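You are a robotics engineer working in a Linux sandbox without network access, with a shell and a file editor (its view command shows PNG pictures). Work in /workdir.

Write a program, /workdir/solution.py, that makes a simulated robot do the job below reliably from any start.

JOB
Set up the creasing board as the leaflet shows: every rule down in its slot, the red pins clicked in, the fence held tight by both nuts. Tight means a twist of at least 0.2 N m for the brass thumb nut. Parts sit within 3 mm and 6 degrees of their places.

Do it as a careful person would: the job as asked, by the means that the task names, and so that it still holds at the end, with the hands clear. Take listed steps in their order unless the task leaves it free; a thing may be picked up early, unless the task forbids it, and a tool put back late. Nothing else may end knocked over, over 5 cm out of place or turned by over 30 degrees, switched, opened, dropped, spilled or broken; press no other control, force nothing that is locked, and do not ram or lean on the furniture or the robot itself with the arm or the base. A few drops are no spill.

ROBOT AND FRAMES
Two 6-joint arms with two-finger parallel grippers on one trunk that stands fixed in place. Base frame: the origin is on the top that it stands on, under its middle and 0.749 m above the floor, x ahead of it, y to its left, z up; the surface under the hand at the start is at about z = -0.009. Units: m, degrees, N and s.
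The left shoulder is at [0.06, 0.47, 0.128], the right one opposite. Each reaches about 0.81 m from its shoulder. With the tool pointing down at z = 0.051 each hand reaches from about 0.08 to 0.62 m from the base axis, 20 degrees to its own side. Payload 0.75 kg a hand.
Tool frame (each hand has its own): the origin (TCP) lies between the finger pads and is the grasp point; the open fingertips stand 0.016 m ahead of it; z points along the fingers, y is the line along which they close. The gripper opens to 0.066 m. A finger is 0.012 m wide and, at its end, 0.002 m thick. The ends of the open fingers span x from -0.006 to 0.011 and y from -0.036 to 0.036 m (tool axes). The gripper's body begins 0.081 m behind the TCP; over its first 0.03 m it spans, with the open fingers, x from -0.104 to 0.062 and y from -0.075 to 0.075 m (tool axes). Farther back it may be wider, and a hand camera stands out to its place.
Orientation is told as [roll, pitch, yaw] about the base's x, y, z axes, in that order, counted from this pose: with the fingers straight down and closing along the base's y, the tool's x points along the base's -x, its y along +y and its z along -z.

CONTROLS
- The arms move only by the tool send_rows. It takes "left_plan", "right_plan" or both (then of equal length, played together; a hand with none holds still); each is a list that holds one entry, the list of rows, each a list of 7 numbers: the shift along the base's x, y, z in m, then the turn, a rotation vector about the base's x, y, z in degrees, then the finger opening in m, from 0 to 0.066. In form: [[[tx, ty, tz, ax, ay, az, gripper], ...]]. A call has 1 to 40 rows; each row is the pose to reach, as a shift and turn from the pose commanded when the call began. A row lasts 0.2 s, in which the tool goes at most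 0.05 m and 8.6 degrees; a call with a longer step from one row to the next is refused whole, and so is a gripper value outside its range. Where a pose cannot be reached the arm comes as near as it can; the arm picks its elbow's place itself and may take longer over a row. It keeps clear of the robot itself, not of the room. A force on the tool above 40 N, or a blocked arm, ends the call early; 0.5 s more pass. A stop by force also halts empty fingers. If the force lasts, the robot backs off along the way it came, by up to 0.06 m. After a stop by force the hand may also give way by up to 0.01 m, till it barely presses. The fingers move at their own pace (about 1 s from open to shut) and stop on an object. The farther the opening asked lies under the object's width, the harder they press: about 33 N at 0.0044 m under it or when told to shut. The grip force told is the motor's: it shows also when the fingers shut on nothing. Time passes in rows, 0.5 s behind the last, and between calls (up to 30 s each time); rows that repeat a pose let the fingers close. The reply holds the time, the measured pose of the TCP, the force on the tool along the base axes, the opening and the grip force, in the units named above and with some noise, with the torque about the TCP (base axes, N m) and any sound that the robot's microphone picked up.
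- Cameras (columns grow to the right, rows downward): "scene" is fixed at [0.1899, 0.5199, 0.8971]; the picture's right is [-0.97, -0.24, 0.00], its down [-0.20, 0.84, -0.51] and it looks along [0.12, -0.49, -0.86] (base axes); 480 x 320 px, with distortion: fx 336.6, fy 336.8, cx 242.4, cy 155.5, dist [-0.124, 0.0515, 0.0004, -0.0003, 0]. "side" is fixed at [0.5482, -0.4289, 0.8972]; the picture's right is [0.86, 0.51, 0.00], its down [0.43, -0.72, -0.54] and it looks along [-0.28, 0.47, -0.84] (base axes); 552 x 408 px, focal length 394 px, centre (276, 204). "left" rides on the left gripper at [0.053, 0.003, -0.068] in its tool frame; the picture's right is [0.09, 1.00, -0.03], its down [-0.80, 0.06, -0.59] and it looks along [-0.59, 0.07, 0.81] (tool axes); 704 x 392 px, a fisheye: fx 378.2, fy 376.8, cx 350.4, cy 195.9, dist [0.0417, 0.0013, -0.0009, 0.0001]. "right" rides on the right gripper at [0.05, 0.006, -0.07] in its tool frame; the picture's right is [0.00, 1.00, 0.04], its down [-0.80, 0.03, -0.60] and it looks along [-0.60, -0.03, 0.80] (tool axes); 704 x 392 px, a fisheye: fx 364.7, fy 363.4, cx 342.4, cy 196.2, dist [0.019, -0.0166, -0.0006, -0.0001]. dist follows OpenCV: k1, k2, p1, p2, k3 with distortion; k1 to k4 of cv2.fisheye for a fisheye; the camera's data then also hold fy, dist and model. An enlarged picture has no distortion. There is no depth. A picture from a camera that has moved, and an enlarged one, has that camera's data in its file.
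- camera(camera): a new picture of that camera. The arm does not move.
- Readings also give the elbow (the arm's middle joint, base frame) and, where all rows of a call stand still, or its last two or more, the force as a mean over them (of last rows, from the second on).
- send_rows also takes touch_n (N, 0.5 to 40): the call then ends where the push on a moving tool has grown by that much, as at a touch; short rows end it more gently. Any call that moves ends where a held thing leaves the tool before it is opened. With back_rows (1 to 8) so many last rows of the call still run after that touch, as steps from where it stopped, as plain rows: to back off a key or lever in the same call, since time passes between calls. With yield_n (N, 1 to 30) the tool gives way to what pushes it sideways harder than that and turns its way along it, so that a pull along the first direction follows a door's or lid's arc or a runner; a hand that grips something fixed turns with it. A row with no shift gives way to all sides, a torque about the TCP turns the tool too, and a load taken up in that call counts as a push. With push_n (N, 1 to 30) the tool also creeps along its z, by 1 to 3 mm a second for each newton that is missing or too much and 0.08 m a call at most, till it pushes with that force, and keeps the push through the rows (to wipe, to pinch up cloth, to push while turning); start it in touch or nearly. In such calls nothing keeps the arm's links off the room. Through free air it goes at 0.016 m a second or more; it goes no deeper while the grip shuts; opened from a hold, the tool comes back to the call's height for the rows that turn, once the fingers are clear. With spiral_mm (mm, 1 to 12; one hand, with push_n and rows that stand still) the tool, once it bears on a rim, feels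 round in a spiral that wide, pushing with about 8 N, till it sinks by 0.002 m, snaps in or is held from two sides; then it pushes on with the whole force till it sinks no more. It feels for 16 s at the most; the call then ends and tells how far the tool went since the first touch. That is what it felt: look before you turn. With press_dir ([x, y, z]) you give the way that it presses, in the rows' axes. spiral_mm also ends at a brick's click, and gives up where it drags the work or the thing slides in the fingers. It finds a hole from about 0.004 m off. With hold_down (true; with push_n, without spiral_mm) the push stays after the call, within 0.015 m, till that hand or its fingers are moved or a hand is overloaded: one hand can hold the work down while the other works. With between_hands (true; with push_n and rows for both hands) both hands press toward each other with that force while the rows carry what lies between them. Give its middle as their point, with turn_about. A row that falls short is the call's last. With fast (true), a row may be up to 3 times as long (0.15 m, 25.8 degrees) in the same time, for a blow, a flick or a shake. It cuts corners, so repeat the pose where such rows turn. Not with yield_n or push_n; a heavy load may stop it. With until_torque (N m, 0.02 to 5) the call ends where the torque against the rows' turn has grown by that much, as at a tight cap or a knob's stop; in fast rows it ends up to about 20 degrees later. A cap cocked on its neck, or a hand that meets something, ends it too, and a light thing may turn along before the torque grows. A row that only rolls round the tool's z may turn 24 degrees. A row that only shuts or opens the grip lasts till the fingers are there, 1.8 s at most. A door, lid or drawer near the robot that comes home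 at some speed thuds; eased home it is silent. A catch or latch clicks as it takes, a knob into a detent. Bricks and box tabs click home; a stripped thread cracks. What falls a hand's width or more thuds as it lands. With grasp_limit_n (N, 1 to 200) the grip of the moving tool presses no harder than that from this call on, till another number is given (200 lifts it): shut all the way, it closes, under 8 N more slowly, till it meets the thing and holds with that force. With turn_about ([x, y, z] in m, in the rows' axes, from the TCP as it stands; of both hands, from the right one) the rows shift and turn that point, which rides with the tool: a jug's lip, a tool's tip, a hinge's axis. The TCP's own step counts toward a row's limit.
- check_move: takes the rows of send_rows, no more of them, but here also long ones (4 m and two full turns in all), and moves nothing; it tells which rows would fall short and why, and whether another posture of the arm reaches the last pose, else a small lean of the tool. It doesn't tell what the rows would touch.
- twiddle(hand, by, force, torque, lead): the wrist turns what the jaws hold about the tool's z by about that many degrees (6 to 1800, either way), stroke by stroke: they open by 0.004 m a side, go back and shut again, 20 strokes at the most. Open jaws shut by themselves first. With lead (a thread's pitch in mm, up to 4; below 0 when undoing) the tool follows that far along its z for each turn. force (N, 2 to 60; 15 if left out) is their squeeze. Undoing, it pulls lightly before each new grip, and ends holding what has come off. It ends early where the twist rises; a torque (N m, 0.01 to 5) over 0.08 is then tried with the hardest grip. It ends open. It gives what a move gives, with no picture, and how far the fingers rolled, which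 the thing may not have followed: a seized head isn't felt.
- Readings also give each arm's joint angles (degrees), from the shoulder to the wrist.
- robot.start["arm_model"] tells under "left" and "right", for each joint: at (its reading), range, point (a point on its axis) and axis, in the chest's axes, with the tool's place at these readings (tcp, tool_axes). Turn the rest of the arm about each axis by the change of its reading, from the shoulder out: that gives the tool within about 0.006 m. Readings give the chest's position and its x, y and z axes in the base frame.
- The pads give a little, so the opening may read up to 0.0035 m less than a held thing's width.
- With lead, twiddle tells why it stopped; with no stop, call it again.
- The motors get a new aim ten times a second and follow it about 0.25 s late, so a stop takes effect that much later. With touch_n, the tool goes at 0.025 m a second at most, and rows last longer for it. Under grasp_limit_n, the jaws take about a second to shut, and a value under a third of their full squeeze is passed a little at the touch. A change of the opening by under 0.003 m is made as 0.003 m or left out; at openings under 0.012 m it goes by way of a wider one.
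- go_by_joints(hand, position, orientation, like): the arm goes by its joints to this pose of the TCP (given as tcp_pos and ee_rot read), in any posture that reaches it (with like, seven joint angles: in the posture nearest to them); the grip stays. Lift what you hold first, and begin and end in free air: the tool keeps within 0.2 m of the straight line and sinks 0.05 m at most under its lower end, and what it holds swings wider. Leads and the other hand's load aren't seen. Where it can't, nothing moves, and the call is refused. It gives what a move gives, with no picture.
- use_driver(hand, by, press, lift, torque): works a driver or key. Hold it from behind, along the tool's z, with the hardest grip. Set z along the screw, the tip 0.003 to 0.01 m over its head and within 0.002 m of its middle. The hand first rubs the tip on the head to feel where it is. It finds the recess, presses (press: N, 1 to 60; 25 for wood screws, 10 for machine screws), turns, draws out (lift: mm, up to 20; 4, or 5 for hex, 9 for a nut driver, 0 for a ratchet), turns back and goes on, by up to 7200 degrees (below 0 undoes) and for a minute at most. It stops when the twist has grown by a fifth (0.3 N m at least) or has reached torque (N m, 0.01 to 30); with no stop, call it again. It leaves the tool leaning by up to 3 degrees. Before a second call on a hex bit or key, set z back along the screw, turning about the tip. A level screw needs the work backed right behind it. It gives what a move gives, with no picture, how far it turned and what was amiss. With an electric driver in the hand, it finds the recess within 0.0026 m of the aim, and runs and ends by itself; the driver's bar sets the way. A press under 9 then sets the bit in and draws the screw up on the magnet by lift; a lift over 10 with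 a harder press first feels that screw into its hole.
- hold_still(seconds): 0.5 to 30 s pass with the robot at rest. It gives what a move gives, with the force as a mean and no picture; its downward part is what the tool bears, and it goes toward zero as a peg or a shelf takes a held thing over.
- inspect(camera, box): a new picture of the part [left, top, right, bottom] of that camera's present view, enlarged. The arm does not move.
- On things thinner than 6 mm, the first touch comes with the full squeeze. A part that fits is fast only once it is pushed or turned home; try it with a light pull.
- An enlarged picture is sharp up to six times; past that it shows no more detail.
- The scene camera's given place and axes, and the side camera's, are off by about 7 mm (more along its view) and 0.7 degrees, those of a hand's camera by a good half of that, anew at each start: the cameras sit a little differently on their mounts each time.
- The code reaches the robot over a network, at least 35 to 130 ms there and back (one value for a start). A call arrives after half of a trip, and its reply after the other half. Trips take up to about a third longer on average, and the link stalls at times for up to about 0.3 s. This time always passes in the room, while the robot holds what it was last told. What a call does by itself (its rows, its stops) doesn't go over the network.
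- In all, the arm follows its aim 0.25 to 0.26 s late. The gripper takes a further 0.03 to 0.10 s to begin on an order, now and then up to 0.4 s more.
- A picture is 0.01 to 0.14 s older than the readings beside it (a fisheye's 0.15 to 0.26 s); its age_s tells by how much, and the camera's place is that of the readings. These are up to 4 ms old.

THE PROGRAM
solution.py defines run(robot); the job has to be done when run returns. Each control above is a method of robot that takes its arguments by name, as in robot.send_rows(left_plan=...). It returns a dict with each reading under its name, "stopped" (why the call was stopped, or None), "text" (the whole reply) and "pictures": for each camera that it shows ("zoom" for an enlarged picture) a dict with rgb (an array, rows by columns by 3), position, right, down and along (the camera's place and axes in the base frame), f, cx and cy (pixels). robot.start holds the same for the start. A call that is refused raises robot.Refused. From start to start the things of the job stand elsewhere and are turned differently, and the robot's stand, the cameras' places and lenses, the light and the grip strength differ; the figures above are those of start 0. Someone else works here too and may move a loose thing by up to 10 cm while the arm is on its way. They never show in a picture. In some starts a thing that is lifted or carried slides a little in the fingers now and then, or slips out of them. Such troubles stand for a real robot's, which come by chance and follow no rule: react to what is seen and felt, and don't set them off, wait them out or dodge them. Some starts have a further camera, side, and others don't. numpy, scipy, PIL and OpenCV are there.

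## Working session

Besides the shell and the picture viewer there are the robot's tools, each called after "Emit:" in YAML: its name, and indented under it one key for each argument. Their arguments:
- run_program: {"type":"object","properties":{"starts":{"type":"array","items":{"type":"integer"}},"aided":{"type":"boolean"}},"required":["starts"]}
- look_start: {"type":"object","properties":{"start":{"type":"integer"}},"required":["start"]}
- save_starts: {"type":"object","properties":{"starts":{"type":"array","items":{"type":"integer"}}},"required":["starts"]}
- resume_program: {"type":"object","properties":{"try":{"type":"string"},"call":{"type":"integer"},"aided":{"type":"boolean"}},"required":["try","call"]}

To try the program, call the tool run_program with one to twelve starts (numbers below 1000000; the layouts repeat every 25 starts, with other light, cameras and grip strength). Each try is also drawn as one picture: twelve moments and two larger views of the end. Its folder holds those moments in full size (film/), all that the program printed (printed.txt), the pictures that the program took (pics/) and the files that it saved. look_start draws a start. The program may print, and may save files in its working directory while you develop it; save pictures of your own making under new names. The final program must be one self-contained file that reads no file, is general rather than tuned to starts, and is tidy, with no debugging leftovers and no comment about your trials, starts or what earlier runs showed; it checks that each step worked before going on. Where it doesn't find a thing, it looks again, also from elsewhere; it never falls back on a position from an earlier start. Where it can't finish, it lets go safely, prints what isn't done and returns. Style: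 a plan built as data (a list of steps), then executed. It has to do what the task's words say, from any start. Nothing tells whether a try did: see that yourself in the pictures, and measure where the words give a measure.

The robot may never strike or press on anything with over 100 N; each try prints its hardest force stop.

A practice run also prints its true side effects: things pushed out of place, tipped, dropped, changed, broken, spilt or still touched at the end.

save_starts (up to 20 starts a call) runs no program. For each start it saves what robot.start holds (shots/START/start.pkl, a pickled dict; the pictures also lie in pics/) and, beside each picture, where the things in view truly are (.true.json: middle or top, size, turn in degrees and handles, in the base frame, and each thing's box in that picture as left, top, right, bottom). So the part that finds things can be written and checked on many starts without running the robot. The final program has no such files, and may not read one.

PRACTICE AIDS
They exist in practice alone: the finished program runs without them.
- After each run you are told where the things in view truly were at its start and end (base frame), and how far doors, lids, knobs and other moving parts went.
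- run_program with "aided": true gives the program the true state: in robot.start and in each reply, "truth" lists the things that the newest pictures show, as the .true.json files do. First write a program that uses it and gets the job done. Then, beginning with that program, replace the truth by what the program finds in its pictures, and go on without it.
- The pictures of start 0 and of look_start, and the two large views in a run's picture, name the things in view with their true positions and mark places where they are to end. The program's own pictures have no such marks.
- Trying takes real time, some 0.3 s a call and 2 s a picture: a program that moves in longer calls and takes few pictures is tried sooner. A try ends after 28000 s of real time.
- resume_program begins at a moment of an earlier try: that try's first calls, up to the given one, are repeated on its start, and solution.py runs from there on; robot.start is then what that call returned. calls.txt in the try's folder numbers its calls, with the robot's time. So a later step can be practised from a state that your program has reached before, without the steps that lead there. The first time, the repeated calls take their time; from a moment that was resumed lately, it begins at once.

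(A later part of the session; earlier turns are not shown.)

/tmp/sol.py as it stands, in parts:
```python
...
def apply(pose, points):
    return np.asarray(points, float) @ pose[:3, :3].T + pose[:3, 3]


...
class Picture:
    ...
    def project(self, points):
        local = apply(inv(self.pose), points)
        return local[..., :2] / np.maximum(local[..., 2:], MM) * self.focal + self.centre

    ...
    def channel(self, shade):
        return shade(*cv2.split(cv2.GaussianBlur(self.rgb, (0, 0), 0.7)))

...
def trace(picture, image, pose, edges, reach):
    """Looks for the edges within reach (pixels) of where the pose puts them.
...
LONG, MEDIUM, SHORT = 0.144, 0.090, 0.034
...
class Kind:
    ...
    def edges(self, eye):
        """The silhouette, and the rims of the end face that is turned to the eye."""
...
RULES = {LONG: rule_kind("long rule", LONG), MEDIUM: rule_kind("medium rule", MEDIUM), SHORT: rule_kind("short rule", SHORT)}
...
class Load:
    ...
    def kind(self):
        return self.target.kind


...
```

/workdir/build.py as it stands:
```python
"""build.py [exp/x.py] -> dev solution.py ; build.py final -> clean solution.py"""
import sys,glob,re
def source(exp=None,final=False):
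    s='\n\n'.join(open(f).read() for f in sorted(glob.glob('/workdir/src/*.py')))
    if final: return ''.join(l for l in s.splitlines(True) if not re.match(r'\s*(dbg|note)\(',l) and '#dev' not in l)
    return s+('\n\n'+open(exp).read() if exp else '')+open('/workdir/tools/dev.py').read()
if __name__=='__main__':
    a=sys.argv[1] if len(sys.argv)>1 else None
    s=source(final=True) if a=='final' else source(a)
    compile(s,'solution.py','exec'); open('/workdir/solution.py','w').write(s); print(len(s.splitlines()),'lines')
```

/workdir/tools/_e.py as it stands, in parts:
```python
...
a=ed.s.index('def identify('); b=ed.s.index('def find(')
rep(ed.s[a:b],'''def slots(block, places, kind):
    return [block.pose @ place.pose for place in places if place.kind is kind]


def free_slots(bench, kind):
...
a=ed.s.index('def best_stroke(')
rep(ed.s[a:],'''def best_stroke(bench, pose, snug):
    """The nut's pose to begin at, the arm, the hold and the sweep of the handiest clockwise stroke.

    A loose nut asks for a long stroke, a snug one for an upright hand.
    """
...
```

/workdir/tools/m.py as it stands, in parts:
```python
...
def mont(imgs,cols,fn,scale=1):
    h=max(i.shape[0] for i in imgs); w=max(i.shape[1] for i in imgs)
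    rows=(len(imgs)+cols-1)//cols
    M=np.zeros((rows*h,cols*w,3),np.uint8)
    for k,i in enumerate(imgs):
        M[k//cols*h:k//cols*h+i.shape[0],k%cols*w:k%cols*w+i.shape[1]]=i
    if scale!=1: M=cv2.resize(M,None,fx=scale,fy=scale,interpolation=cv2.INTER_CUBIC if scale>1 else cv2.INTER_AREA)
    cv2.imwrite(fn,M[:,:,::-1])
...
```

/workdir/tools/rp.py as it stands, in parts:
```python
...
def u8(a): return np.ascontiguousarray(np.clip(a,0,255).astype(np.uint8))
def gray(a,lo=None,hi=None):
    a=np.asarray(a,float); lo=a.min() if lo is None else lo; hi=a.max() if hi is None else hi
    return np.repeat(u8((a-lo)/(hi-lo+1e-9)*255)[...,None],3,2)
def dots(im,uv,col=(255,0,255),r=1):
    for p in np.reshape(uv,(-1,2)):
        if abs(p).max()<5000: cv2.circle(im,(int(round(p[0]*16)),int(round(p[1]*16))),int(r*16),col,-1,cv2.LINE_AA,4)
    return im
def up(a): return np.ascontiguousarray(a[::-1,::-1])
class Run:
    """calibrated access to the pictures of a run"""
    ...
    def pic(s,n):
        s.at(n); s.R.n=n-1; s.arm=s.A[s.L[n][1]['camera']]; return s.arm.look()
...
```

```bash
cd /workdir && cat src/20_pictures.py src/30_arm.py
```

```text
# ---------------------------------------------------------------------------------------- pictures

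EDGE_NOISE = 0.5
BENCH_GREEN = 5.5


def woodiness(red, green, blue):
    return red - 0.8 * blue


def brightness(red, green, blue):
    return (red + green + blue) / 3


def excess(more, less):
    """How much one colour outweighs another, in percent, whatever the light."""
    return 100 * (more - less) / (more + less + 12)


def redness(red, green, blue):
    return excess(red, np.maximum(blue, 1.6 * green - 0.6 * blue))


def brassiness(red, green, blue):
    return excess(np.min([green, 2 * red - green, 3 * green - 1.2 * red], 0).clip(0), blue)


def blueness(red, green, blue):
    return excess(blue, np.maximum(red, (red + 3 * green) / 4))


def steeliness(red, green, blue):
    return -excess(red, blue)


def greyness(red, green, blue):
    """High for what is neither green like the bench nor warm or blue like the other things."""
    return np.minimum(6 * (BENCH_GREEN - excess(green, (red + blue) / 2)), 3 * (20 - abs(excess(red, blue) + 3)))


def any_colour(red, green, blue):
    return 16 * np.sqrt(np.dstack([red, green, blue]) + 8)


def chroma(red, green, blue):
    return np.dstack([excess(green, red), excess(red, blue)])


def camera_pose(data):
    pose = shift(data["position"])
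    left, _, right = np.linalg.svd(np.column_stack([data["right"], data["down"], data["along"]]))
    pose[:3, :3] = left @ right
    return pose


class Picture:
    """An enlarged (pinhole) picture, its true pose and the pixels that are not to be trusted."""

    def __init__(self, data, balance, pose, joints):
        self.rgb = np.float32(data["rgb"] * balance)
        self.focal = data["f"]
        self.centre = np.array([data["cx"] - 0.5, data["cy"] - 0.15])
        self.pose = pose
        self.joints = joints
        self.hidden = np.zeros(self.rgb.shape[:2], np.uint8)

    @property
    def eye(self):
        return self.pose[:3, 3]

    def project(self, points):
        local = apply(inv(self.pose), points)
        return local[..., :2] / np.maximum(local[..., 2:], MM) * self.focal + self.centre

    def ray(self, pixel):
        return unit(self.pose[:3, :3] @ np.r_[(pixel - self.centre) / self.focal, 1])

    def silhouette(self, points, margin=0):
        mask = np.zeros_like(self.hidden)
        hull = cv2.convexHull(np.clip(self.project(points), -3e4, 3e4).round().astype(np.int32))
        cv2.fillConvexPoly(mask, hull, 1)
        if margin:
            cv2.polylines(mask, [hull], True, 1, 2 * margin)
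        return mask

    def without(self, solids, margin=3):
        """The same picture with these convex solids hidden as well."""
        picture = copy.copy(self)
        picture.hidden = np.max([self.hidden] + [self.silhouette(solid, margin) for solid in solids], 0)
        return picture

    def channel(self, shade):
        return shade(*cv2.split(cv2.GaussianBlur(self.rgb, (0, 0), 0.7)))

    def read(self, image, pixels):
        """An image's values at a grid of pixels, and which of the pixels are in view."""
        pixels = np.clip(pixels, -9, 9e3).astype(np.float32)
        values = cv2.remap(image, pixels, None, cv2.INTER_LINEAR, borderMode=cv2.BORDER_REPLICATE)
        return values, cv2.remap(self.hidden, pixels, None, cv2.INTER_NEAREST, borderValue=1) == 0

    def sample(self, points):
        return self.read(self.rgb, self.project(points))


def grid(low, high, cell):
    """Points of a level plane; the first index runs along x."""
    x, y = np.meshgrid(np.arange(low[0], high[0], cell), np.arange(low[1], high[1], cell), indexing="ij")
    return np.stack([x, y, 0 * x], -1)


def segment(start, end, bright_side, count):
    """Edge samples; each row holds a point, the edge's direction and the way to its brighter side."""
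    points = start + (end - start) * (np.arange(count)[:, None] + 0.5) / count
    return np.hstack([points, np.tile(np.r_[unit(end - start), bright_side], (count, 1))])


def ring(centre, radius, outward, count):
    angles = np.arange(count) * 2 * np.pi / count
    spokes = np.c_[np.cos(angles), np.sin(angles), 0 * angles]
    return np.hstack([centre + radius * spokes, np.cross(Z, spokes), outward * spokes])


def trace(picture, image, pose, edges, reach):
    """Looks for the edges within reach (pixels) of where the pose puts them.

    Gives, for each sample in view, its offset (NaN if there is no edge) and how the sample's pixel
    moves across the edge as the pose is twisted.
    """
    points, tangents, sides = edges[:, :3], edges[:, 3:6], edges[:, 6:]

    def drift(directions):
        return (picture.project(apply(pose, points + 1e-5 * directions)) - pixels) / 1e-5

    pixels = picture.project(apply(pose, points))
    along = unit(drift(tangents))
    across = along[:, ::-1] * [-1, 1]
    across *= np.sign((drift(sides) * across).sum(1, keepdims=True))
    steps = np.arange(-reach - 1, reach + 1.01, 0.5)
    probes = (pixels[:, None, None] + steps[:, None, None] * across[:, None, None]
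              + np.array([[-1.0], [0.0], [1.0]]) * along[:, None, None])
    values, seen = picture.read(image, probes.reshape(len(edges), -1, 2))
    in_view = seen.all(1)
    profiles = values.reshape(*probes.shape[:3], -1).mean(2)
    rises = profiles[:, 2:] - profiles[:, :-2]
    rises = rises[..., 0] if image.ndim == 2 else norm(rises, axis=2)
    peak = 1 + rises[:, 1:-1].argmax(1)
    before, top, after = (rises[np.arange(len(peak)), peak + k] for k in (-1, 0, 1))
    offsets = steps[1 + peak] + 0.25 * (before - after) / np.minimum(before - 2 * top + after, -1e-6)
    offsets[(top < 2.0) | (top < before) | (top < after)] = np.nan
    slopes = np.stack([(drift(axis) * across).sum(1) for axis in (X, Y, Z)], 1)
    return offsets[in_view], np.hstack([slopes, np.radians(np.cross(points, slopes))])[in_view]


@dataclass
class Fit:
    pose: np.ndarray
    information: np.ndarray
    matched: int
    support: float


def fit_edges(pictures, shade, model, guess, leeway, reaches, start=None):
    """The pose, within about the leeway of the guess, at which a model's edges meet the pictures' edges.

    model(eye) gives the edges that are seen from that point of the model's own frame.
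    """
    images = [picture.channel(shade) for picture in pictures]
    prior = np.diag(leeway ** -2)
    pose = guess if start is None else start
    for reach in reaches:
        traces = [trace(picture, image, pose, model(apply(inv(pose), picture.eye)), reach)
                  for picture, image in zip(pictures, images)]
        offsets, slopes = (np.concatenate(part) for part in zip(*traces))
        in_view, found = len(offsets), np.isfinite(offsets)
        offsets, slopes = offsets[found], slopes[found]
        pull = prior @ untwist(inv(guess) @ pose)
        step = np.zeros(6)
        for scale in reach / np.array([2, 3, 4, 6, 6, 6]):
            misses = offsets - slopes @ step
            weighted = slopes.T / (1 + (misses / scale) ** 2) ** 2 / max(EDGE_NOISE, scale) ** 2
            information = weighted @ slopes
            step = np.linalg.solve(information + prior, weighted @ offsets - pull)
        pose = pose @ twist(step)
    matched = int((abs(misses) < 1.0).sum())
    return Fit(pose, information, matched, matched / max(in_view, 1))


def edge_map(picture):
    """For each pixel, the doubled direction of the edge there, of length 1 if the edge is distinct."""
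    image = picture.channel(any_colour)
    dx, dy = (cv2.Sobel(image, cv2.CV_32F, *order) for order in ((1, 0), (0, 1)))
    strength = (dx * dx + dy * dy).sum(2)
    doubled = np.dstack([(dx * dx - dy * dy).sum(2), 2 * (dx * dy).sum(2)])
    return doubled / (cv2.dilate(strength, np.ones((5, 5))) + 6 * np.median(strength))[..., None]


def likeliest(pictures, model, guess, leeway):
    """Samples poses round the guess, ever more narrowly, for the one whose edges the pictures show best."""
    random = np.random.default_rng(0)
    maps = [edge_map(picture) for picture in pictures]
    best = np.zeros((1, 6))
    for narrowing, blur in ((1.3, 4.0), (0.4, 2.5), (0.15, 1.5), (0.06, 1.0)):
        motions = best[random.integers(len(best), size=1200)] + narrowing * leeway * random.normal(size=(1200, 6))
        poses = guess @ np.array([twist(motion) for motion in motions])
        scores = 0
        for picture, directions in zip(pictures, maps):
            edges = model(apply(inv(guess @ twist(best[0])), picture.eye))
            pixels, ahead = (picture.project(points @ poses[:, :3, :3].transpose(0, 2, 1) + poses[:, None, :3, 3])
                             for points in (edges[:, :3], edges[:, :3] + 1e-4 * edges[:, 3:6]))
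            u, v = np.moveaxis(unit(ahead - pixels), -1, 0)
            found, seen = picture.read(cv2.GaussianBlur(directions, (0, 0), blur), pixels)
            scores += blur * ((found[..., 0] * (v * v - u * u) - 2 * found[..., 1] * u * v) * seen).mean(1)
        best = motions[np.argsort(0.004 * ((motions / leeway) ** 2).sum(1) - scores)[:25]]
    return guess @ twist(best[0])


def spread(level, height, tip, yaw):
    """How far a pose may be off: in millimetres level and in height, in degrees of tip and of yaw."""
    return np.r_[mm(level, level, height), tip, tip, yaw]
# -------------------------------------------------------------------------------------------- arms

OPEN = 0.066
PAD = mm(3, 0, 10.5)
SAG = np.array([0.0, -1.1, -0.45, 0.0, 0.0, 0.0])
STICTION = np.array([0.09, 0.56, 0.17, 0.06, 0.12, 0.12])
PARKING = np.array([0.27, 0.40, 0.28])
STEERING = 0.5
TOUCH = 7.0
ROW_SHIFT = 0.034
ROW_TURN = 6.5


class Stopped(Trouble):
    """The robot ended a move early."""


def hand(position, yaw, lean=0.0, roll=0.0):
    """A tool pose with the fingers down and the camera looking towards yaw; lean tips its view down."""
    return flat(position, yaw) @ turn(Y, lean) @ turn(X, roll) @ DOWN


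def finger_solids(opening):
    blade = np.vstack([corners(mm(-1.6, -0.1, 15.6), mm(8.3, 1.9, 15.6)), corners(mm(-25.4, 6.6, -50), mm(21.5, 30.6, -50))])
    carriage = corners(mm(-25, 8, -62), mm(19, 48, -40))
    return [(solid + opening / 2 * Y) * [1, side, 1] for solid in (blade, carriage) for side in (-1, 1)]


def finger_edges(opening):
    edges = np.vstack([segment(mm(-0.5, -0.1, 15.48), mm(7.2, -0.05, 15.58), Z, 8),
                       segment(mm(-2.03, 0.02, 14.24), mm(-12.68, 3.02, -15), -Y, 20),
                       segment(mm(8.55, 2.46, 14.12), mm(14.43, 15.23, -15), Y, 20)])
    edges[:, 1] += opening / 2
    return np.vstack([edges, edges * np.tile([1, -1, 1], 3)])


class Arm:
    """One arm. All poses are true ones: the calibrated errors lie between them and the readings."""

    def __init__(self, robot, side):
        start = robot.start
        self.robot, self.side = robot, side
        self.chain = Chain(np.add(start["chest position"], start["arm_model"][side]["point"][1]))
        self.mirror = np.sign(self.chain.shoulder[1])
        self.lens = start["pictures"][side]
        self.errors = np.zeros(18)
        self.finger_margin = 35
        self.balance = np.ones(3)
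        self.opening = OPEN
        self.sag, self.stiction = SAG, STICTION
        self.load = None
        self.parked = False
        self.sounds = ""
        self.read(start)
        self.aim = self.joints + self.sag
        self.mount = inv(self.chain.forward(self.joints)) @ camera_pose(self.lens)

    def read(self, reply):
        roll, pitch, yaw = reply[f"{self.side}_ee_rot"]
        self.joints = self.chain.inverse(hand(reply[f"{self.side}_tcp_pos"], yaw, pitch, roll))
        self.width = reply[f"{self.side}_grip_width"]
        self.force = np.array(reply[f"{self.side}_ft_force"])
        self.torque = np.array(reply[f"{self.side}_ft_torque"])
        self.sounds += reply.get("heard") or ""

    def stand(self, errors):
        return shift(self.chain.shoulder) @ twist(errors[:6]) @ shift(-self.chain.shoulder)

    def tool_at(self, joints, errors=None):
        errors = self.errors if errors is None else errors
        return self.stand(errors) @ self.chain.forward(joints + errors[6:12])

    def bracket(self, errors=None):
        """The camera's pose in the tool frame."""
        return self.mount @ twist((self.errors if errors is None else errors)[12:])

    @property
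    def pose(self):
        return self.tool_at(self.joints)

    def joints_for(self, pose):
        return self.chain.inverse(inv(self.stand(self.errors)) @ pose) - self.errors[6:12]

    def margin(self, pose):
        """How near, in degrees, a joint comes to its limit at this pose."""
        joints = self.joints_for(pose)
        return min(*(joints - JOINT_LOW), *(JOINT_HIGH - joints))

    def reaches(self, pose, margin=0.0):
        return self.margin(pose) > margin

    def jump(self, position, yaw, lean):
        """Goes by the joints to a pose as it is read, after which the commanded pose is known exactly."""
        aim = self.chain.inverse(hand(position, yaw, lean))
        like = np.insert(aim * [-self.mirror, 1, 1, -self.mirror, 1, -self.mirror], 2, 0.0)
        self.read(self.robot.go_by_joints(hand=self.side, position=[float(v) for v in position],
                                          orientation=[0.0, float(lean), float(yaw)], like=like.tolist()))
        self.aim, self.sag = aim, SAG

    def send(self, aims, **options):
        """Commands a row for each set of joint angles."""
        self.parked = False
        poses = [self.chain.forward(self.aim)]
        for before, aim in zip([self.aim] + aims, aims):
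            step = difference(self.chain.forward(aim), poses[-1])
            count = int(max(norm(step[:3]) / 0.045, norm(step[3:]) / 8.2)) + 1
            poses += [self.chain.forward(before + (aim - before) * (n + 1) / count) for n in range(count)]
        for begin in range(0, len(poses) - 1, 40):
            rows = [[*difference(pose, poses[begin]).tolist(), float(self.opening)] for pose in poses[begin + 1:begin + 41]]
            reply = self.robot.send_rows(**{f"{self.side}_plan": [rows]}, **options)
            self.read(reply)
            if reply["stopped"] or "out of reach" in reply["text"]:
                self.aim = self.joints
                raise Stopped(f"the {self.side} arm: {reply['stopped'] or 'out of reach'}")
        self.aim = aims[-1]

    def line(self, start, goal, pace):
        """Joint angles along a straight way of the TCP; the wrist unwinds as the joints' ranges ask."""
        end = self.joints_for(goal)
        origin = self.tool_at(start)[:3, 3]
        turns = [self.tool_at(start + (end - start) * share) for share in np.linspace(0, 1, 5)]
        swing = 4 * max(norm(difference(b, a)[3:]) for a, b in zip(turns, turns[1:]))
        count = int(max(norm(goal[:3, 3] - origin) / pace, swing / ROW_TURN)) + 1
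        way = []
        for share in np.arange(1, count + 1) / count:
            pose = self.tool_at(start + (end - start) * share)
            pose[:3, 3] = origin + (goal[:3, 3] - origin) * share
            way.append(self.joints_for(pose) if self.reaches(pose, -3) else start + (end - start) * share)
        return way

    def move(self, *goals, pace=ROW_SHIFT, free=True, **options):
        """Goes straight from pose to pose, aiming each joint ahead by its sag and its stiction."""
        if not all(self.reaches(goal, -5) for goal in goals):
            raise Trouble(f"a pose is out of the {self.side} arm's reach")
        way = [self.joints]
        for goal in goals:
            way += self.line(way[-1], goal, pace)
        band = self.stiction
        lead, aims = np.clip(self.aim - self.joints - self.sag, -band, band), []
        for before, joints in zip(way, way[1:]):
            lead = np.clip(lead + 8 * band * (joints - before), -band, band)
            aims.append(joints + self.sag + lead)
        self.send(aims + aims[-1:], **options)
        if free:
            lag = self.aim - self.joints
            self.sag = np.where(abs(lead) >= band, lag - lead, np.clip(self.sag, lag - band, lag + band))

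    def measure_stiction(self):
        """Swings all joints to and fro, and sees by how much they trail their aims."""
        middle, lags = self.aim, []
        for sign in (1, -1, 1, -1):
            self.send([middle + sign * swing for swing in (0.0, 1.0, 2.0, 2.5)])
            lags.append(sign * (self.aim - self.joints))
        self.stiction = np.clip(np.mean(lags, 0), STICTION / 2, 3 * STICTION)
        dbg('stiction', self.side, np.mean(lags, 0))

    def nudge(self, motion):
        """Adds a small shift and turn to the pose that is commanded."""
        self.send([self.aim + np.linalg.solve(self.chain.jacobian(self.joints + self.errors[6:12]), motion)])

    def creep(self, goal, way=-Z, push=TOUCH, stride=0.003):
        """Goes on along the way to the goal in short steps, each of which steers back onto the line.

        It ends early where the tool is held up and pushes that hard, and tells how far is left.
        """
        owed = 0.0
        trail = []  #dev
        for _ in range(60):
            miss = difference(goal, self.pose)
            left = miss[:3] @ way
            trail.append(np.r_[six(miss), self.force, owed * 1000])  #dev
            if left < 0.0007 or (owed > 0.0015 and -self.force @ way > push):
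                break
            step = min(stride, left)
            self.nudge(STEERING * miss + np.r_[(step - STEERING * left) * way, 0, 0, 0])
            owed = max(0.0, 0.6 * owed + step - left + difference(goal, self.pose)[:3] @ way)
        note(trail=np.array(trail), goal=goal, side=self.side)
        dbg('   creep', len(trail), six(miss), 'owed', owed * 1000, self.force)
        return left

    def lower(self, goal, clear):
        """Creeps down to the goal, briskly while it is clear above it by so much, and tells how far is left."""
        left = self.creep(lifted(goal, clear), push=15, stride=0.006)
        return clear + left if left > 0.003 else self.creep(goal)

    def relax(self):
        self.move(self.pose, free=False)

    def grip(self, opening):
        self.opening = opening
        self.send([self.aim] * 2)

    def look(self, target=None, size=None):
        """A picture of the wide view beside the fingers, or of so many metres round a target."""
        middle, half = np.array([0.0, -0.35]), 0.95
        if target is not None:
            local = apply(inv(self.pose @ self.bracket()), target)
            depth = max(local[2], 0.02)
            middle = np.clip(local[:2] / depth, -0.5, 0.5)
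            half = min(size / depth + abs(local[:2] / depth - middle).max(), 1.1)
            middle[0] = np.clip(middle[0], half - 1.1, 1.1 - half)
        (left, row), (right, other_row) = (self.fisheye(middle + [side * half, 0]) for side in (-1, 1))
        row = (row + other_row) / 2
        time.sleep(0.3)
        reply = self.robot.inspect(camera=self.side, box=[float(v) for v in (left, row - 8, right, row + 8)])
        data = reply["pictures"]["zoom"]
        joints = self.chain.inverse(camera_pose(data) @ inv(self.mount))
        picture = Picture(data, self.balance, self.tool_at(joints) @ self.bracket(), joints)
        return picture.without([apply(self.tool_at(joints), solid) for solid in finger_solids(self.width)], self.finger_margin)

    def fisheye(self, slope):
        lens, angle = self.lens, np.arctan(norm(slope))
        radius = angle * (1 + sum(k * angle ** (2 * n + 2) for n, k in enumerate(lens["dist"])))
        return radius * unit(slope) * [lens["f"], lens["fy"]] + [lens["cx"], lens["cy"]]

    def park(self):
        self.jump(PARKING * [1, self.mirror, 1], -20 * self.mirror, 5)
        self.parked = True
```

```bash
cd /workdir && cat /tmp/d.txt | tail -14; ls runs | tail -14; grep -v "creep\|track" runs/035_start108/dbg.txt | head -70; cat tools/rp.py
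```

```text
3 16 
4 15 
5 18 
6 19 
7 20 
8 16 
9 22 
10 17 
11 17 
12 20 
15 17 
16 18 
17 16 
033_start13
034_start14
035_start103
035_start104
035_start105
035_start107
035_start108
035_start109
035_start111
035_start112
035_start116
035_start117
035_start118
035_start120
   4 find_board [(334, 1.0), (261, 0.76)] [332.18 149.3    9.56] -86.30 2.59
   8 stiction left [0.02 0.59 0.54 0.2  0.16 0.04]
  10 view left 154 0.73 [-1.07  3.61  0.07  0.05  0.09  0.37]
  10 find_board [(154, 0.73), (137, 0.67)] [319.   138.14   8.16] -86.60 0.11
  12 view left 236 0.96 [-2.97 -0.52 -2.2  -0.15  0.19 -0.05]
  14 view left 153 1.00 [-1.57 -3.06  1.14 -0.24  0.09  0.16]
  16 view left 207 1.00 [-0.16 -1.37 -0.47 -0.22  0.14  0.11]
  18 view left 224 1.00 [-0.59  0.27 -0.36 -0.01 -0.07  0.07]
  20 view left 191 0.92 [ 0.01 -0.21 -0.17  0.03  0.01 -0.01]
  22 view left 224 0.98 [ 0.29  0.33  0.1   0.03 -0.01 -0.01]
  24 view left 273 0.99 [ 0.01  0.04 -0.09  0.05 -0.01  0.  ]
  26 view left 200 0.98 [-0.17 -0.14  0.26 -0.03 -0.01 -0.01]
  28 fingers left 94 0.98 [0.05 0.06 0.52 0.23 0.12 0.42]
  28 worst 1.85
  30 fingers left 88 0.96 [ 0.03  0.06  0.15  0.15  0.16 -0.05]
  30 worst 1.92
  30 errors [ 0.02  0.03 -0.04 -0.27  0.4   0.  ] [ 0.01 -0.06 -0.72 -2.26  0.42 -0.32] [-1.24  5.46  1.09  0.09  0.37 -0.04] [322.33 137.84  13.76 -86.35]
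  34 find_board [(134, 0.99), (123, 0.76)] [322.89 140.14   9.33] -83.53 2.23
  38 stiction right [0.07 0.65 0.57 0.24 0.19 0.11]
  40 view right 46 0.21 [29.01 -3.99 15.26 -1.54 -3.08  1.39]
  40 find_board [(166, 0.74), (72, 0.33)] [315.83 136.63   3.83] -84.93 1.34
  42 view right 151 0.98 [ 4.07 -0.38 -0.21 -0.07 -0.39  0.21]
  44 view right 102 1.00 [-0.35  1.34  1.39  0.32 -0.31  0.1 ]
  46 view right 108 1.00 [ 0.12 -0.35  0.45  0.14 -0.03  0.01]
  48 view right 211 0.95 [ 0.09  0.44  0.01 -0.15 -0.03  0.03]
  50 view right 79 1.00 [ 0.12 -0.02 -0.01  0.08  0.02 -0.  ]
  52 view right 80 0.99 [ 0.21 -0.22  0.59  0.23  0.14 -0.1 ]
  54 fingers right 92 0.96 [-0.11 -0.12 -0.8  -0.39  0.06  0.03]
  54 worst 2.20
  56 fingers right 89 0.97 [ 0.02 -0.08 -0.06 -0.25  0.1   0.09]
  56 worst 2.25
  56 errors [ 0.77 -1.85  0.77 -0.09 -0.27 -0.17] [-0.91 -0.13  0.37  3.   -0.33  1.88] [-1.13  1.66  5.03 -0.13 -0.15 -0.29] [326.04 143.28  13.   -85.56]
  66 rediscover rule holder 67 1.00 [322.33 405.23  10.86] -88.32
  72 crest long rule 29.132887 -0.30 [ 1.4  -0.75 -0.75]
  72 STEP long rule
  78 crest long rule 26.505947 -0.10 [ 1.4  -0.75 -0.75]
  78 height long rule inf
  78 leg 1.27 left 0 place
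  80 crest long rule 28.284458 0.10 [ 1.4  -2.25  0.  ]
  91 close 1.00 [ 0.27  0.85 -1.74 -0.07 -0.2   0.06]
  93    STOP stopped in row 4 (left hand): the held thing left the tool; the commanded pose is now the measured one
  93 TROUBLE the left arm: stopped in row 4 (left hand): the held thing left the tool; the commanded pose is now the measured one
 105 stereo long rule [1.56 1.24 1.09] 0.60 [372.04 403.66  12.13] tilt 92.74
 105 height long rule inf
 105 leg 121.36 left 15 place
 107 hover 12 0.41 [ 0.06  0.34 -0.01  0.    0.   -0.03]
 107 TROUBLE the long rule is no longer where it was
 119 crest long rule 16.274998 1.50 [ 0.2 -1.5 -3. ]
 119 height long rule inf
 119 leg 1.28 left 0 place
 121 crest long rule 30.197 1.50 [ 0.2 -3.  -3. ]
 131 close 1.00 [-1.06  0.27 -1.74 -0.24  0.06  0.1 ]
 148 INSERT long rule 0 0.09
 158 crest long rule 16.753359 -0.30 [-0.2  -1.5  -0.75]
 158 height long rule -0.00
 158 STEP long rule
 164 stereo long rule [1.7  1.4  0.87] 0.75 [372.32 403.95  10.85] tilt 91.46
 164 height long rule inf
 164 TROUBLE no hand can get at the long rule
 175 stereo long rule [1.46 1.43 1.36] 0.71 [371.73 403.49  11.55] tilt 90.71
 175 height long rule inf
 175 TROUBLE no hand can get at the long rule
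 186 stereo long rule [1.7  1.4  1.27] 0.76 [372.11 403.91  11.19] tilt 91.64
 186 height long rule inf
 186 TROUBLE no hand can get at the long rule
 197 stereo long rule [1.71 1.38 0.88] 0.75 [372.28 403.75  11.37] tilt 92.49
 197 height long rule inf
 197 TROUBLE no hand can get at the long rule
 208 stereo long rule [1.64 1.42 1.32] 0.69 [371.94 403.65  11.41] tilt 90.77
 208 height long rule inf
"""from rp import * : loads src/* into this namespace; Replay(run) fake robot"""
import sys,glob,pickle,os
sys.path.insert(0,'/workdir'); sys.path.insert(0,'/workdir/tools')
if os.path.exists('/workdir/v/a.png'): os.remove('/workdir/v/a.png')
from build import source
from m import mont,plot
ECHO=True
_s=source(os.environ.get('EXP')).replace("_run = globals().get('experiment') or run","_run = globals().get('experiment') or globals().get('run')"); open('/tmp/sol.py','w').write(_s)
exec(compile(_s,'/tmp/sol.py','exec'))
def rdir(r): return r if os.path.isdir(r) else sorted(glob.glob(f'/workdir/runs/*{r}'))[-1]
def img(r,n):
    return cv2.imread(picmap(r)[n])[:,:,::-1].copy()
import functools
@functools.cache
def picmap(r):
    fs=sorted((f for f in glob.glob(f'{rdir(r)}/pics/*.png') if '/000_' not in f),key=lambda f:int(os.path.basename(f).split('_')[0]))
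    return dict(zip([i for i,l in enumerate(log(r)) if i and l[2].get('pictures')],fs))
@functools.cache
def log(r): return pickle.load(open(rdir(r)+'/log.pkl','rb'))
def notes(r): return pickle.load(open(rdir(r)+'/notes.pkl','rb'))
class End(BaseException): pass
class Replay:
    class Refused(Exception): pass
    def __init__(s,r): s.d=rdir(r); s.log=log(r); s.start=s.log[0][2]; s.n=0
    def __getattr__(s,name):
        def f(**k):
            s.n+=1
            if s.n>=len(s.log) or s.log[s.n][0]!=name: raise End(f'replay ends at {s.n}: {name}')
            r=dict(s.log[s.n][2])
            if 'refused' in r: raise s.Refused(r['refused'])
            r['pictures']={n:dict(p,rgb=img(s.d,s.n)) for n,p in r['pictures'].items()}
            return r
        return f
time.sleep=lambda s:None
def u8(a): return np.ascontiguousarray(np.clip(a,0,255).astype(np.uint8))
def gray(a,lo=None,hi=None):
    a=np.asarray(a,float); lo=a.min() if lo is None else lo; hi=a.max() if hi is None else hi
    return np.repeat(u8((a-lo)/(hi-lo+1e-9)*255)[...,None],3,2)
def dots(im,uv,col=(255,0,255),r=1):
    for p in np.reshape(uv,(-1,2)):
        if abs(p).max()<5000: cv2.circle(im,(int(round(p[0]*16)),int(round(p[1]*16))),int(r*16),col,-1,cv2.LINE_AA,4)
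    return im
def up(a): return np.ascontiguousarray(a[::-1,::-1])
class Run:
    """calibrated access to the pictures of a run"""
    def __init__(s,r,cal=None):
        s.r=r; s.L=log(r); s.R=Replay(r); s.N=notes(r); c=[n for n in notes(cal or r) if 'errors' in n][-1]
        if cal: s.R.start=log(cal)[0][2]
        s.A={h:Arm(s.R,h) for h in('left','right')}; s.board=c['board']; s.n0=0 if cal else c['n']; s.table=s.board[2,3]-0.018
        for a,e in zip(s.A.values(),c['errors']): a.errors=e; a.finger_margin=3
        for a,b in zip(s.A.values(),([n['balance'] for n in s.N if 'balance' in n] or [[np.ones(3),np.ones(3)]])[-1]): a.balance=b
        s.pics=[n for n in picmap(r) if n>s.n0]
    def at(s,n):
        while 'left_tcp_pos' not in s.L[n][2]: n-=1
        for a in s.A.values(): a.read(s.L[n][2])
    def pic(s,n):
        s.at(n); s.R.n=n-1; s.arm=s.A[s.L[n][1]['camera']]; return s.arm.look()
def crop(p,P,half,size=260,pts=None,im=None):
    """crop round world point P, half in metres; pts: world points to mark"""
    c=p.project(P); k=size/2/(half*p.focal/apply(inv(p.pose),P)[2]); M=np.array([[k,0,size/2-k*c[0]],[0,k,size/2-k*c[1]]])
    o=cv2.warpAffine(u8(p.rgb) if im is None else im,M,(size,size),flags=cv2.INTER_CUBIC)
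    if pts is not None: dots(o,(p.project(pts)-c)*k+size/2)
    return o
def moves(r):
    """(n, side, q before, q after, aim rows) for every send_rows, from the log alone"""
    L=log(r); A={h:Arm(Replay(r),h) for h in('left','right')}; C={}; out=[]
    for n,(name,k,rep) in enumerate(L):
        if 'left_tcp_pos' not in rep: continue
        for h,a in A.items():
            q0=a.joints; a.read(rep)
            if name=='go_by_joints' and k['hand']==h: o=k['orientation']; C[h]=hand(k['position'],o[2],o[1],o[0])
            elif name=='send_rows' and h+'_plan' in k and h in C:
                aims=[a.chain.inverse(C[h])]
                for row in k[h+'_plan'][0]:
                    P=twist(np.r_[0,0,0,row[3:6]])@C[h]; P[:3,3]=C[h][:3,3]+row[:3]; aims.append(a.chain.inverse(P))
                C[h]=P
                if rep['stopped'] or len(k)>1 and set(k)-{h+'_plan','grasp_limit_n'}: del C[h]
                else: out.append((n,h,q0,a.joints,np.array(aims)))
            elif name=='twiddle' and k['hand']==h: C.pop(h,0)
    return out
```

```bash
cd /workdir && grep -v "creep\|track" runs/035_start117/dbg.txt | head -80; cat tools/show.py tools/shw.py tools/tru.py tools/resume.py
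```

```text
   4 find_board [(321, 1.0), (242, 0.77)] [317.43 148.01   8.36] 91.40 0.29
   8 stiction left [0.06 0.8  0.17 0.22 0.29 0.19]
  10 view left 169 0.86 [ 5.65 -2.95 -2.59 -1.   -0.24  0.76]
  12 view left 186 0.95 [ 2.5   1.29 -1.48  0.29  0.03 -0.  ]
  14 view left 115 1.00 [ 0.38 -1.25 -1.47  0.26 -0.25  0.03]
  16 view left 200 1.00 [-0.23 -0.82 -0.14 -0.04 -0.07  0.01]
  18 view left 202 1.00 [ 0.28  0.47 -0.51 -0.02  0.15 -0.03]
  20 view left 181 0.91 [ 0.61 -0.11 -0.1  -0.09  0.03 -0.04]
  22 view left 118 1.00 [-0.31 -0.45 -0.44  0.22 -0.1  -0.04]
  24 view left 220 0.99 [ 0.22 -0.41  0.34  0.02  0.06  0.  ]
  26 view left 187 0.90 [-0.43 -0.78 -0.08 -0.04  0.06  0.1 ]
  28 fingers left 95 0.99 [-0.14 -0.04 -0.8   0.33  0.09  0.42]
  28 worst 4.52
  30 fingers left 92 1.00 [-0.24 -0.03  0.25  0.23  0.1  -0.09]
  30 worst 4.69
  30 errors [-0.03 -0.01 -0.01 -0.01  0.51 -0.  ] [-0.01  0.18 -0.83  0.66  0.53 -0.93] [ 1.79  4.17  3.35 -0.29  0.21 -0.2 ] [327.71 153.05   9.62  92.81]
  34 find_board [(147, 0.99), (111, 1.0)] [321.65 163.61  25.11] 92.33 2.14
  38 stiction right [0.07 0.75 0.29 0.23 0.26 0.13]
  40 view right 180 0.79 [-0.23  5.91 -3.48  0.06  0.74  0.21]
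  40 find_board [(181, 0.79), (124, 0.65)] [320.5  150.55   7.26] 92.83 0.74
  42 view right 127 1.00 [ 0.75  2.35 -0.02  0.16  0.22  0.25]
  44 view right 110 0.99 [-0.88  1.12  1.37  0.13 -0.39 -0.05]
  46 view right 88 1.00 [-0.18 -2.13 -0.    0.    0.02 -0.02]
  48 view right 180 0.99 [ 0.11 -0.41 -0.08  0.1   0.05  0.01]
  50 view right 62 1.00 [ 0.01  0.04 -0.31 -0.04  0.12  0.02]
  52 view right 126 0.98 [ 0.08 -0.01 -0.05 -0.02 -0.07 -0.  ]
  54 fingers right 87 0.91 [ 0.28 -0.34 -1.08 -0.39 -0.04 -1.09]
  54 worst 4.69
  56 fingers right 91 0.99 [-0.06 -0.18  0.29 -0.26  0.07 -0.05]
  56 worst 4.69
  56 errors [ 0.78  0.28  0.04 -0.13 -0.04  0.02] [ 0.13  0.11 -0.1  -1.28  1.06 -0.55] [ 1.38 -5.72  2.84 -0.32 -0.56  0.08] [324.41 150.66   9.58  92.36]
  66 rediscover rule holder 31 1.00 [365.87 433.21   7.58] 73.99
  68 rediscover rule holder 68 1.00 [366.17 433.43   7.44] -105.92
  74 crest long rule 26.300108 0.30 [ 1.4 -1.5 -1.5]
  74 STEP long rule
  80 crest long rule 24.006237 -0.10 [ 1.4  -2.25 -1.5 ]
  80 height long rule inf
  80 leg 1.49 left 0 place
  82 crest long rule 23.778368 1.90 [-1.4 -3.  -3. ]
  93 close 1.00 [-0.29 -0.21 -1.76  0.05 -0.03 -0.24]
  95    STOP stopped in row 15 (left hand): the held thing left the tool; the commanded pose is now the measured one
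  95 TROUBLE the left arm: stopped in row 15 (left hand): the held thing left the tool; the commanded pose is now the measured one
 107 stereo long rule [1.62 1.34 1.2 ] 0.69 [347.65 315.51  -4.78] tilt 68.71
 107 height long rule inf
 107 leg 140.05 left 24 place
 109 hover 16 0.46 [-1.14 -1.88 -0.76 -0.   -0.01 -0.14]
 120 TROUBLE the fingers do not get down beside the long rule
 132 stereo long rule [1.54 1.28 1.27] 0.60 [347.85 315.33  -8.2 ] tilt 90.39
 132 height long rule inf
 132 leg 110.12 left 24 place
 134 hover 18 0.45 [-0.15 -0.36 -0.14  0.    0.01  0.15]
 134 TROUBLE the long rule is no longer where it was
 146 stereo long rule [1.2  1.23 1.45] 0.61 [347.8  316.25 -12.1 ] tilt 80.61
 146 height long rule inf
 146 leg 101.27 left 25 place
 148 hover 22 0.55 [ 0.75 -0.73  0.12 -0.    0.02 -0.09]
 159 TROUBLE the fingers do not get down beside the long rule
 171 stereo long rule [1.56 1.32 1.25] 0.58 [348.41 316.03  -7.62] tilt 89.02
 171 height long rule inf
 171 leg 111.15 left 18 place
 173 hover 29 0.72 [-0.29 -0.1  -0.18  0.    0.01 -0.04]
 186 close 22.80 [ 0.04 -0.49  2.54 -0.1  -0.    0.1 ]
 189 load 22.80 27 0.75 [0.18 1.53 0.08 0.01 0.09 0.62]
 191 offered 23 0.40 [-0.91 -0.56 -0.06  0.59  0.35 -0.82]
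 203 close 1.00 [-0.11 -0.17 -0.64  0.01  0.09 -0.38]
 224 INSERT long rule 0 1.23
 236 crest long rule 13.663741 0.50 [ 0.2 -1.5 -1.5]
 236 height long rule 0.00
 236 STEP long rule
 242 crest long rule 25.880964 0.10 [ 1.4 -1.5 -1.5]
 242 height long rule inf
 242 leg 1.70 left 0 place
 244 crest long rule 26.384527 1.30 [-1.4   5.25  1.5 ]
 255 close 1.00 [ 0.35 -0.33 -0.18  0.04  0.09  0.19]
 272 INSERT long rule 0 0.41
 282 crest long rule 21.135592 0.30 [-0.2  -0.75 -1.5 ]
 282 height long rule 0.00
 282 STEP medium rule
 288 crest medium rule 24.755264 -0.30 [ 1.8  -1.5  -0.75]
 288 height medium rule inf
"""show.py run first last [cols scale]: montage of the pictures taken in calls first..last"""
import sys; sys.path.insert(0,'/workdir/tools')
from rp import *
r=sys.argv[1]; ns=[n for n in picmap(r) if int(sys.argv[2])<=n<=int(sys.argv[3])]
ims=[cv2.putText(up(img(r,n)),str(n),(10,690),0,1.6,(255,255,0),3) for n in ns]
cols=int(sys.argv[4]) if len(sys.argv)>4 else min(5,len(ims))
mont(ims,cols,'/workdir/v/a.png',float(sys.argv[5]) if len(sys.argv)>5 else min(0.6,1.9/cols))
"""shw.py cols scale run:n,n,n run:n.. : montage of given pictures"""
import sys; sys.path.insert(0,'/workdir/tools')
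from rp import *
ims=[]
for a in sys.argv[3:]:
    r,ns=a.split(':')
    for n in map(int,ns.split(',')): ims.append(cv2.putText(up(img(r,n)),f'{r.split("start")[-1]}:{n}',(10,690),0,1.6,(255,255,0),3))
mont(ims,int(sys.argv[1]),'/workdir/v/a.png',float(sys.argv[2]))
"""tru.py run first last word..: true poses at the pictures"""
import sys; sys.path.insert(0,'/workdir/tools')
from rp import *
r=sys.argv[1]; L=log(r); last=None
for n in range(int(sys.argv[2]),min(len(L),int(sys.argv[3])+1)):
    t=L[n][2].get('truth')
    if t and L[n][2].get('pictures'):
        s=' '.join(f"{x['name'][:9]}{[round(v*1000) for v in x['centre']]} y{x.get('yaw')} t{x.get('tilt')}" for x in t if any(w in x['name'] for w in sys.argv[4:]))
        if s!=last: print(n,s)
        last=s
"""resume.py exp/x.py run call : builds a dev solution.py whose resumed(robot) gives a Bench as it was at that call"""
import sys; sys.path.insert(0,'/workdir/tools')
from rp import *
import base64
exp,r,call=sys.argv[1],sys.argv[2],int(sys.argv[3])
L=log(r); N=[n for n in notes(r) if n['n']<=call]
A={h:Arm(Replay(r),h) for h in('left','right')}; C={h:a.chain.forward(a.aim) for h,a in A.items()}; O={h:OPEN for h in A}; K={h:False for h in A}
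for name,k,rep in L[1:call+1]:
    if 'left_tcp_pos' not in rep: continue
    for h,a in A.items():
        a.read(rep)
        if name=='go_by_joints' and k['hand']==h: o=k['orientation']; C[h]=hand(k['position'],o[2],o[1],o[0]); K[h]=True
        elif name=='send_rows' and h+'_plan' in k:
            row=k[h+'_plan'][0][-1]; P=twist(np.r_[0,0,0,row[3:6]])@C[h]; P[:3,3]=C[h][:3,3]+row[:3]; O[h]=row[6]; K[h]=False
            C[h]=a.chain.forward(a.joints) if rep['stopped'] else P
c=[n for n in N if 'errors' in n][-1]
start=dict(L[0][2]); start['pictures']={n:{a:b for a,b in p.items() if a!='rgb'} for n,p in start['pictures'].items()}; start.pop('truth',0)
def last(key,default=None): return ([n[key] for n in N if key in n] or [default])[-1]
S=dict(start=start,errors=c['errors'],board=last('board'),holder=last('holder'),table=c['board'][2,3]-0.018,foot=last('foot'),aims=[A[h].chain.inverse(C[h]) for h in A],openings=list(O.values()),parked=list(K.values()),stiction=last('stiction'),balance=last('balance'),home=last('holder_home',last('holder')),filled=last('filled',[]),stock=last('stock'))
pre=f'''
import pickle as _p, base64 as _b
_S=_p.loads(_b.b64decode({base64.b64encode(pickle.dumps(S))!r}))
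def resumed(robot):
    now=robot.start; robot.start=_S['start']; robot.log[0]=('start',{{}},_S['start']); bench=Bench(robot)
    if 'left_tcp_pos' not in now: now=robot.hold_still(seconds=0.5)
    for i,a in enumerate(bench.arms):
        a.errors=_S['errors'][i]; a.aim=_S['aims'][i]; a.opening=_S['openings'][i]; a.parked=_S['parked'][i]; a.finger_margin=3; a.read(now)
        if _S['stiction'] is not None: a.stiction=_S['stiction'][i]
    bench.board=Block("board",BOARD_HALF,SLOTS,board_edges,_S['board']); bench.holder=Block("rule holder",HOLDER_HALF,HOLDER_SLOTS,holder_edges,_S['holder'])
    if _S['balance'] is not None:
        for a,b in zip(bench.arms,_S['balance']): a.balance=b
    bench.holder_home=_S['home']; bench.filled=[(RULE_PLACES + PIN_PLACES + [FENCE_PLACE] + NUT_PLACES)[i] for i in _S['filled']]; bench.fastened=list(bench.filled)
    if _S['stock'] is not None: bench.stock=[HOLDER_PLACES[i] for i in _S['stock']]
    note(balance=[a.balance for a in bench.arms],holder_home=_S['home'],holder=_S['holder'],filled=_S['filled'])
    bench.table=_S['table']; bench.leaflet_foot=_S['foot']
    note(errors=_S['errors'],board=_S['board'],foot=_S['foot'],stiction=_S['stiction'])
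    return bench
'''
open('/tmp/exp_resumed.py','w').write(pre+open(exp).read())
s=source('/tmp/exp_resumed.py'); compile(s,'solution.py','exec'); open('/workdir/solution.py','w').write(s); print('ok',len(s.splitlines()))
```

```bash
cd /workdir/tools && python3 tru.py 035_start117 95 190 long; python3 tru.py 035_start108 95 190 long; python3 shw.py 4 0.5 035_start117:105,107,109,134,148,173 035_start108:105,107
```

```text
103 long crea[428, 417, 10] y74.0 t4 long crea[348, 317, -8] y-7.0 t90
189 long crea[428, 417, 10] y74.0 t4 long crea[250, 5, 125] y23.0 t127
101 long crea[388, 406, 13] y92.0 t0 long crea[371, 403, 11] y92.0 t90
134 long crea[257, 140, 60] y95.0 t0 long crea[371, 404, 11] y92.0 t90
154 long crea[255, 138, 12] y95.0 t0 long crea[371, 404, 11] y92.0 t90
```

View /workdir/v/a.png

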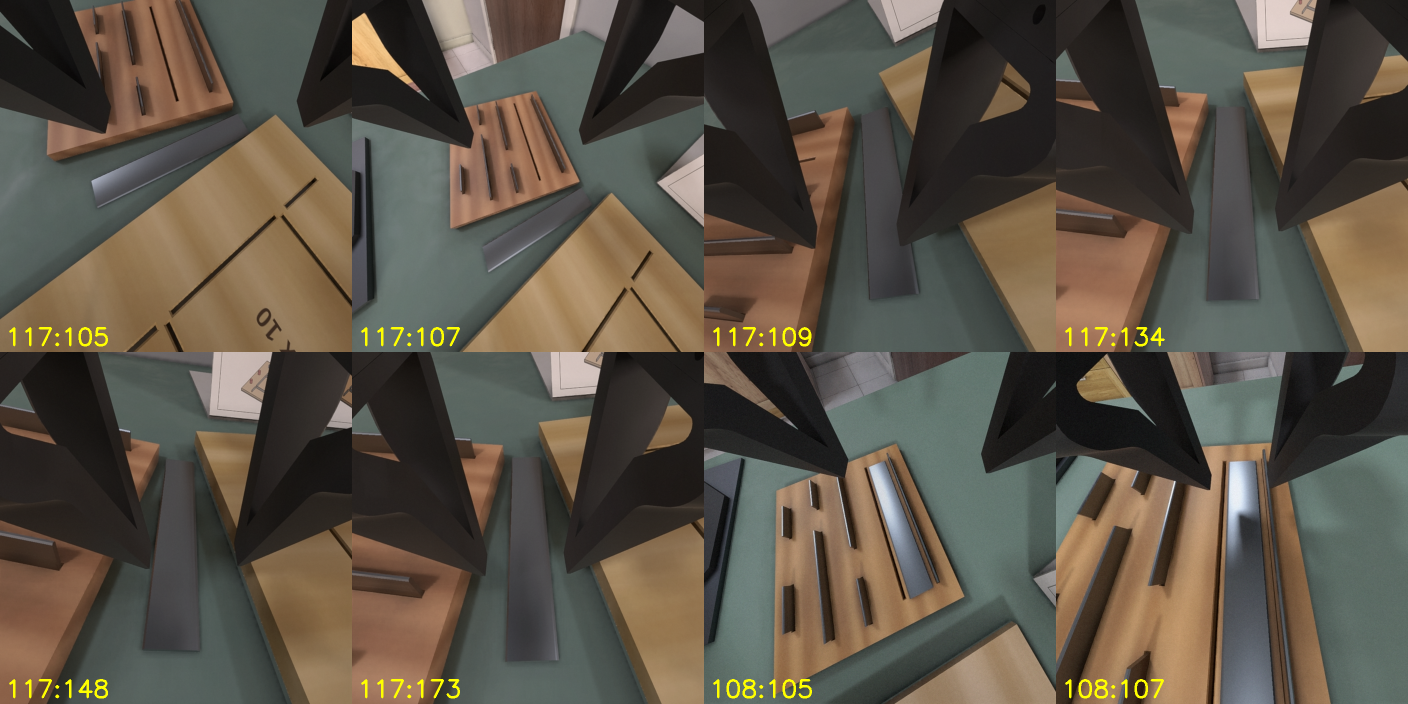

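```bash
cd /workdir/tools && cat > _a.py <<'E'
from rp import *
import rp
ims=[]
for r,ns in (('035_start117',(109,134,173)),('035_start108',(107,))):
    R=Run(r)
    for n in ns:
        p=R.pic(n); N=[x for x in R.N if x['n']==n and 'hover' in x][0]; kind=RULES[LONG]; P=N['fit']
        e=kind.edges(apply(inv(P),p.eye)); im=u8(p.rgb)
        off,_=trace(p,p.channel(any_colour),P,e,4); print(r,n,np.round(off,1))
        dots(im,p.project(apply(P,e[:,:3])),(255,0,255),1.5)
        ims+=[up(im),up(gray(p.channel(greyness),-20,40))]
mont(ims,4,'/workdir/v/a.png',0.62)
E
python3 _a.py
```

```text
035_start117 109 [-2.3 -0.1  2.1  3.9  0.   nan  nan  nan  1.8  2.5  2.   1.8  1.9  nan  nan -3.4 -0.1  nan  nan  nan  nan  0.  -0.2  0.4  0.5  0.1 -0.1  0.2 -0.4  0.2  0.1  0.3 -0.2  0.1 -2.4]
035_start117 134 [ 0.3  3.8  4.   3.9  3.9  3.3  3.   2.9  2.9  2.9  2.7  2.7  2.6  3.1  2.9  0.7  0.1  0.8  0.5  0.3 -1.7 -0.2  0.1  0.3 -0.4 -0.  -0.2  0.1  0.3  0.1  0.5  0.2 -2.5 -2.7 -2.5  2.   1.9  1.6  0.
  2.3]
035_start117 173 [ 0.8  0.3  0.2  0.3  0.5 -2.8  0.1 -0.1 -0.2 -0.   0.   0.1 -0.1  0.   0.3  0.5  0.3 -0.1  0.6  0.4  1.   2.4  2.5  2.3  2.6  3.   3.1  3.2  3.8  3.2  0.6  0.9  0.8  0.6  0.5  0.   0.1  0.2 -0.9
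 -0.4]
035_start108 107 [-0.   0.1  0.   0.1  0.2 -0.   2.8  2.6  2.6  2.5  2.4  2.2 -0.2 -0.  -0.1  0.1  0.2  2.8  2.9  3.   3.1  3.5  1.   3.8  3.6  3.7  nan  4.2  nan]
```

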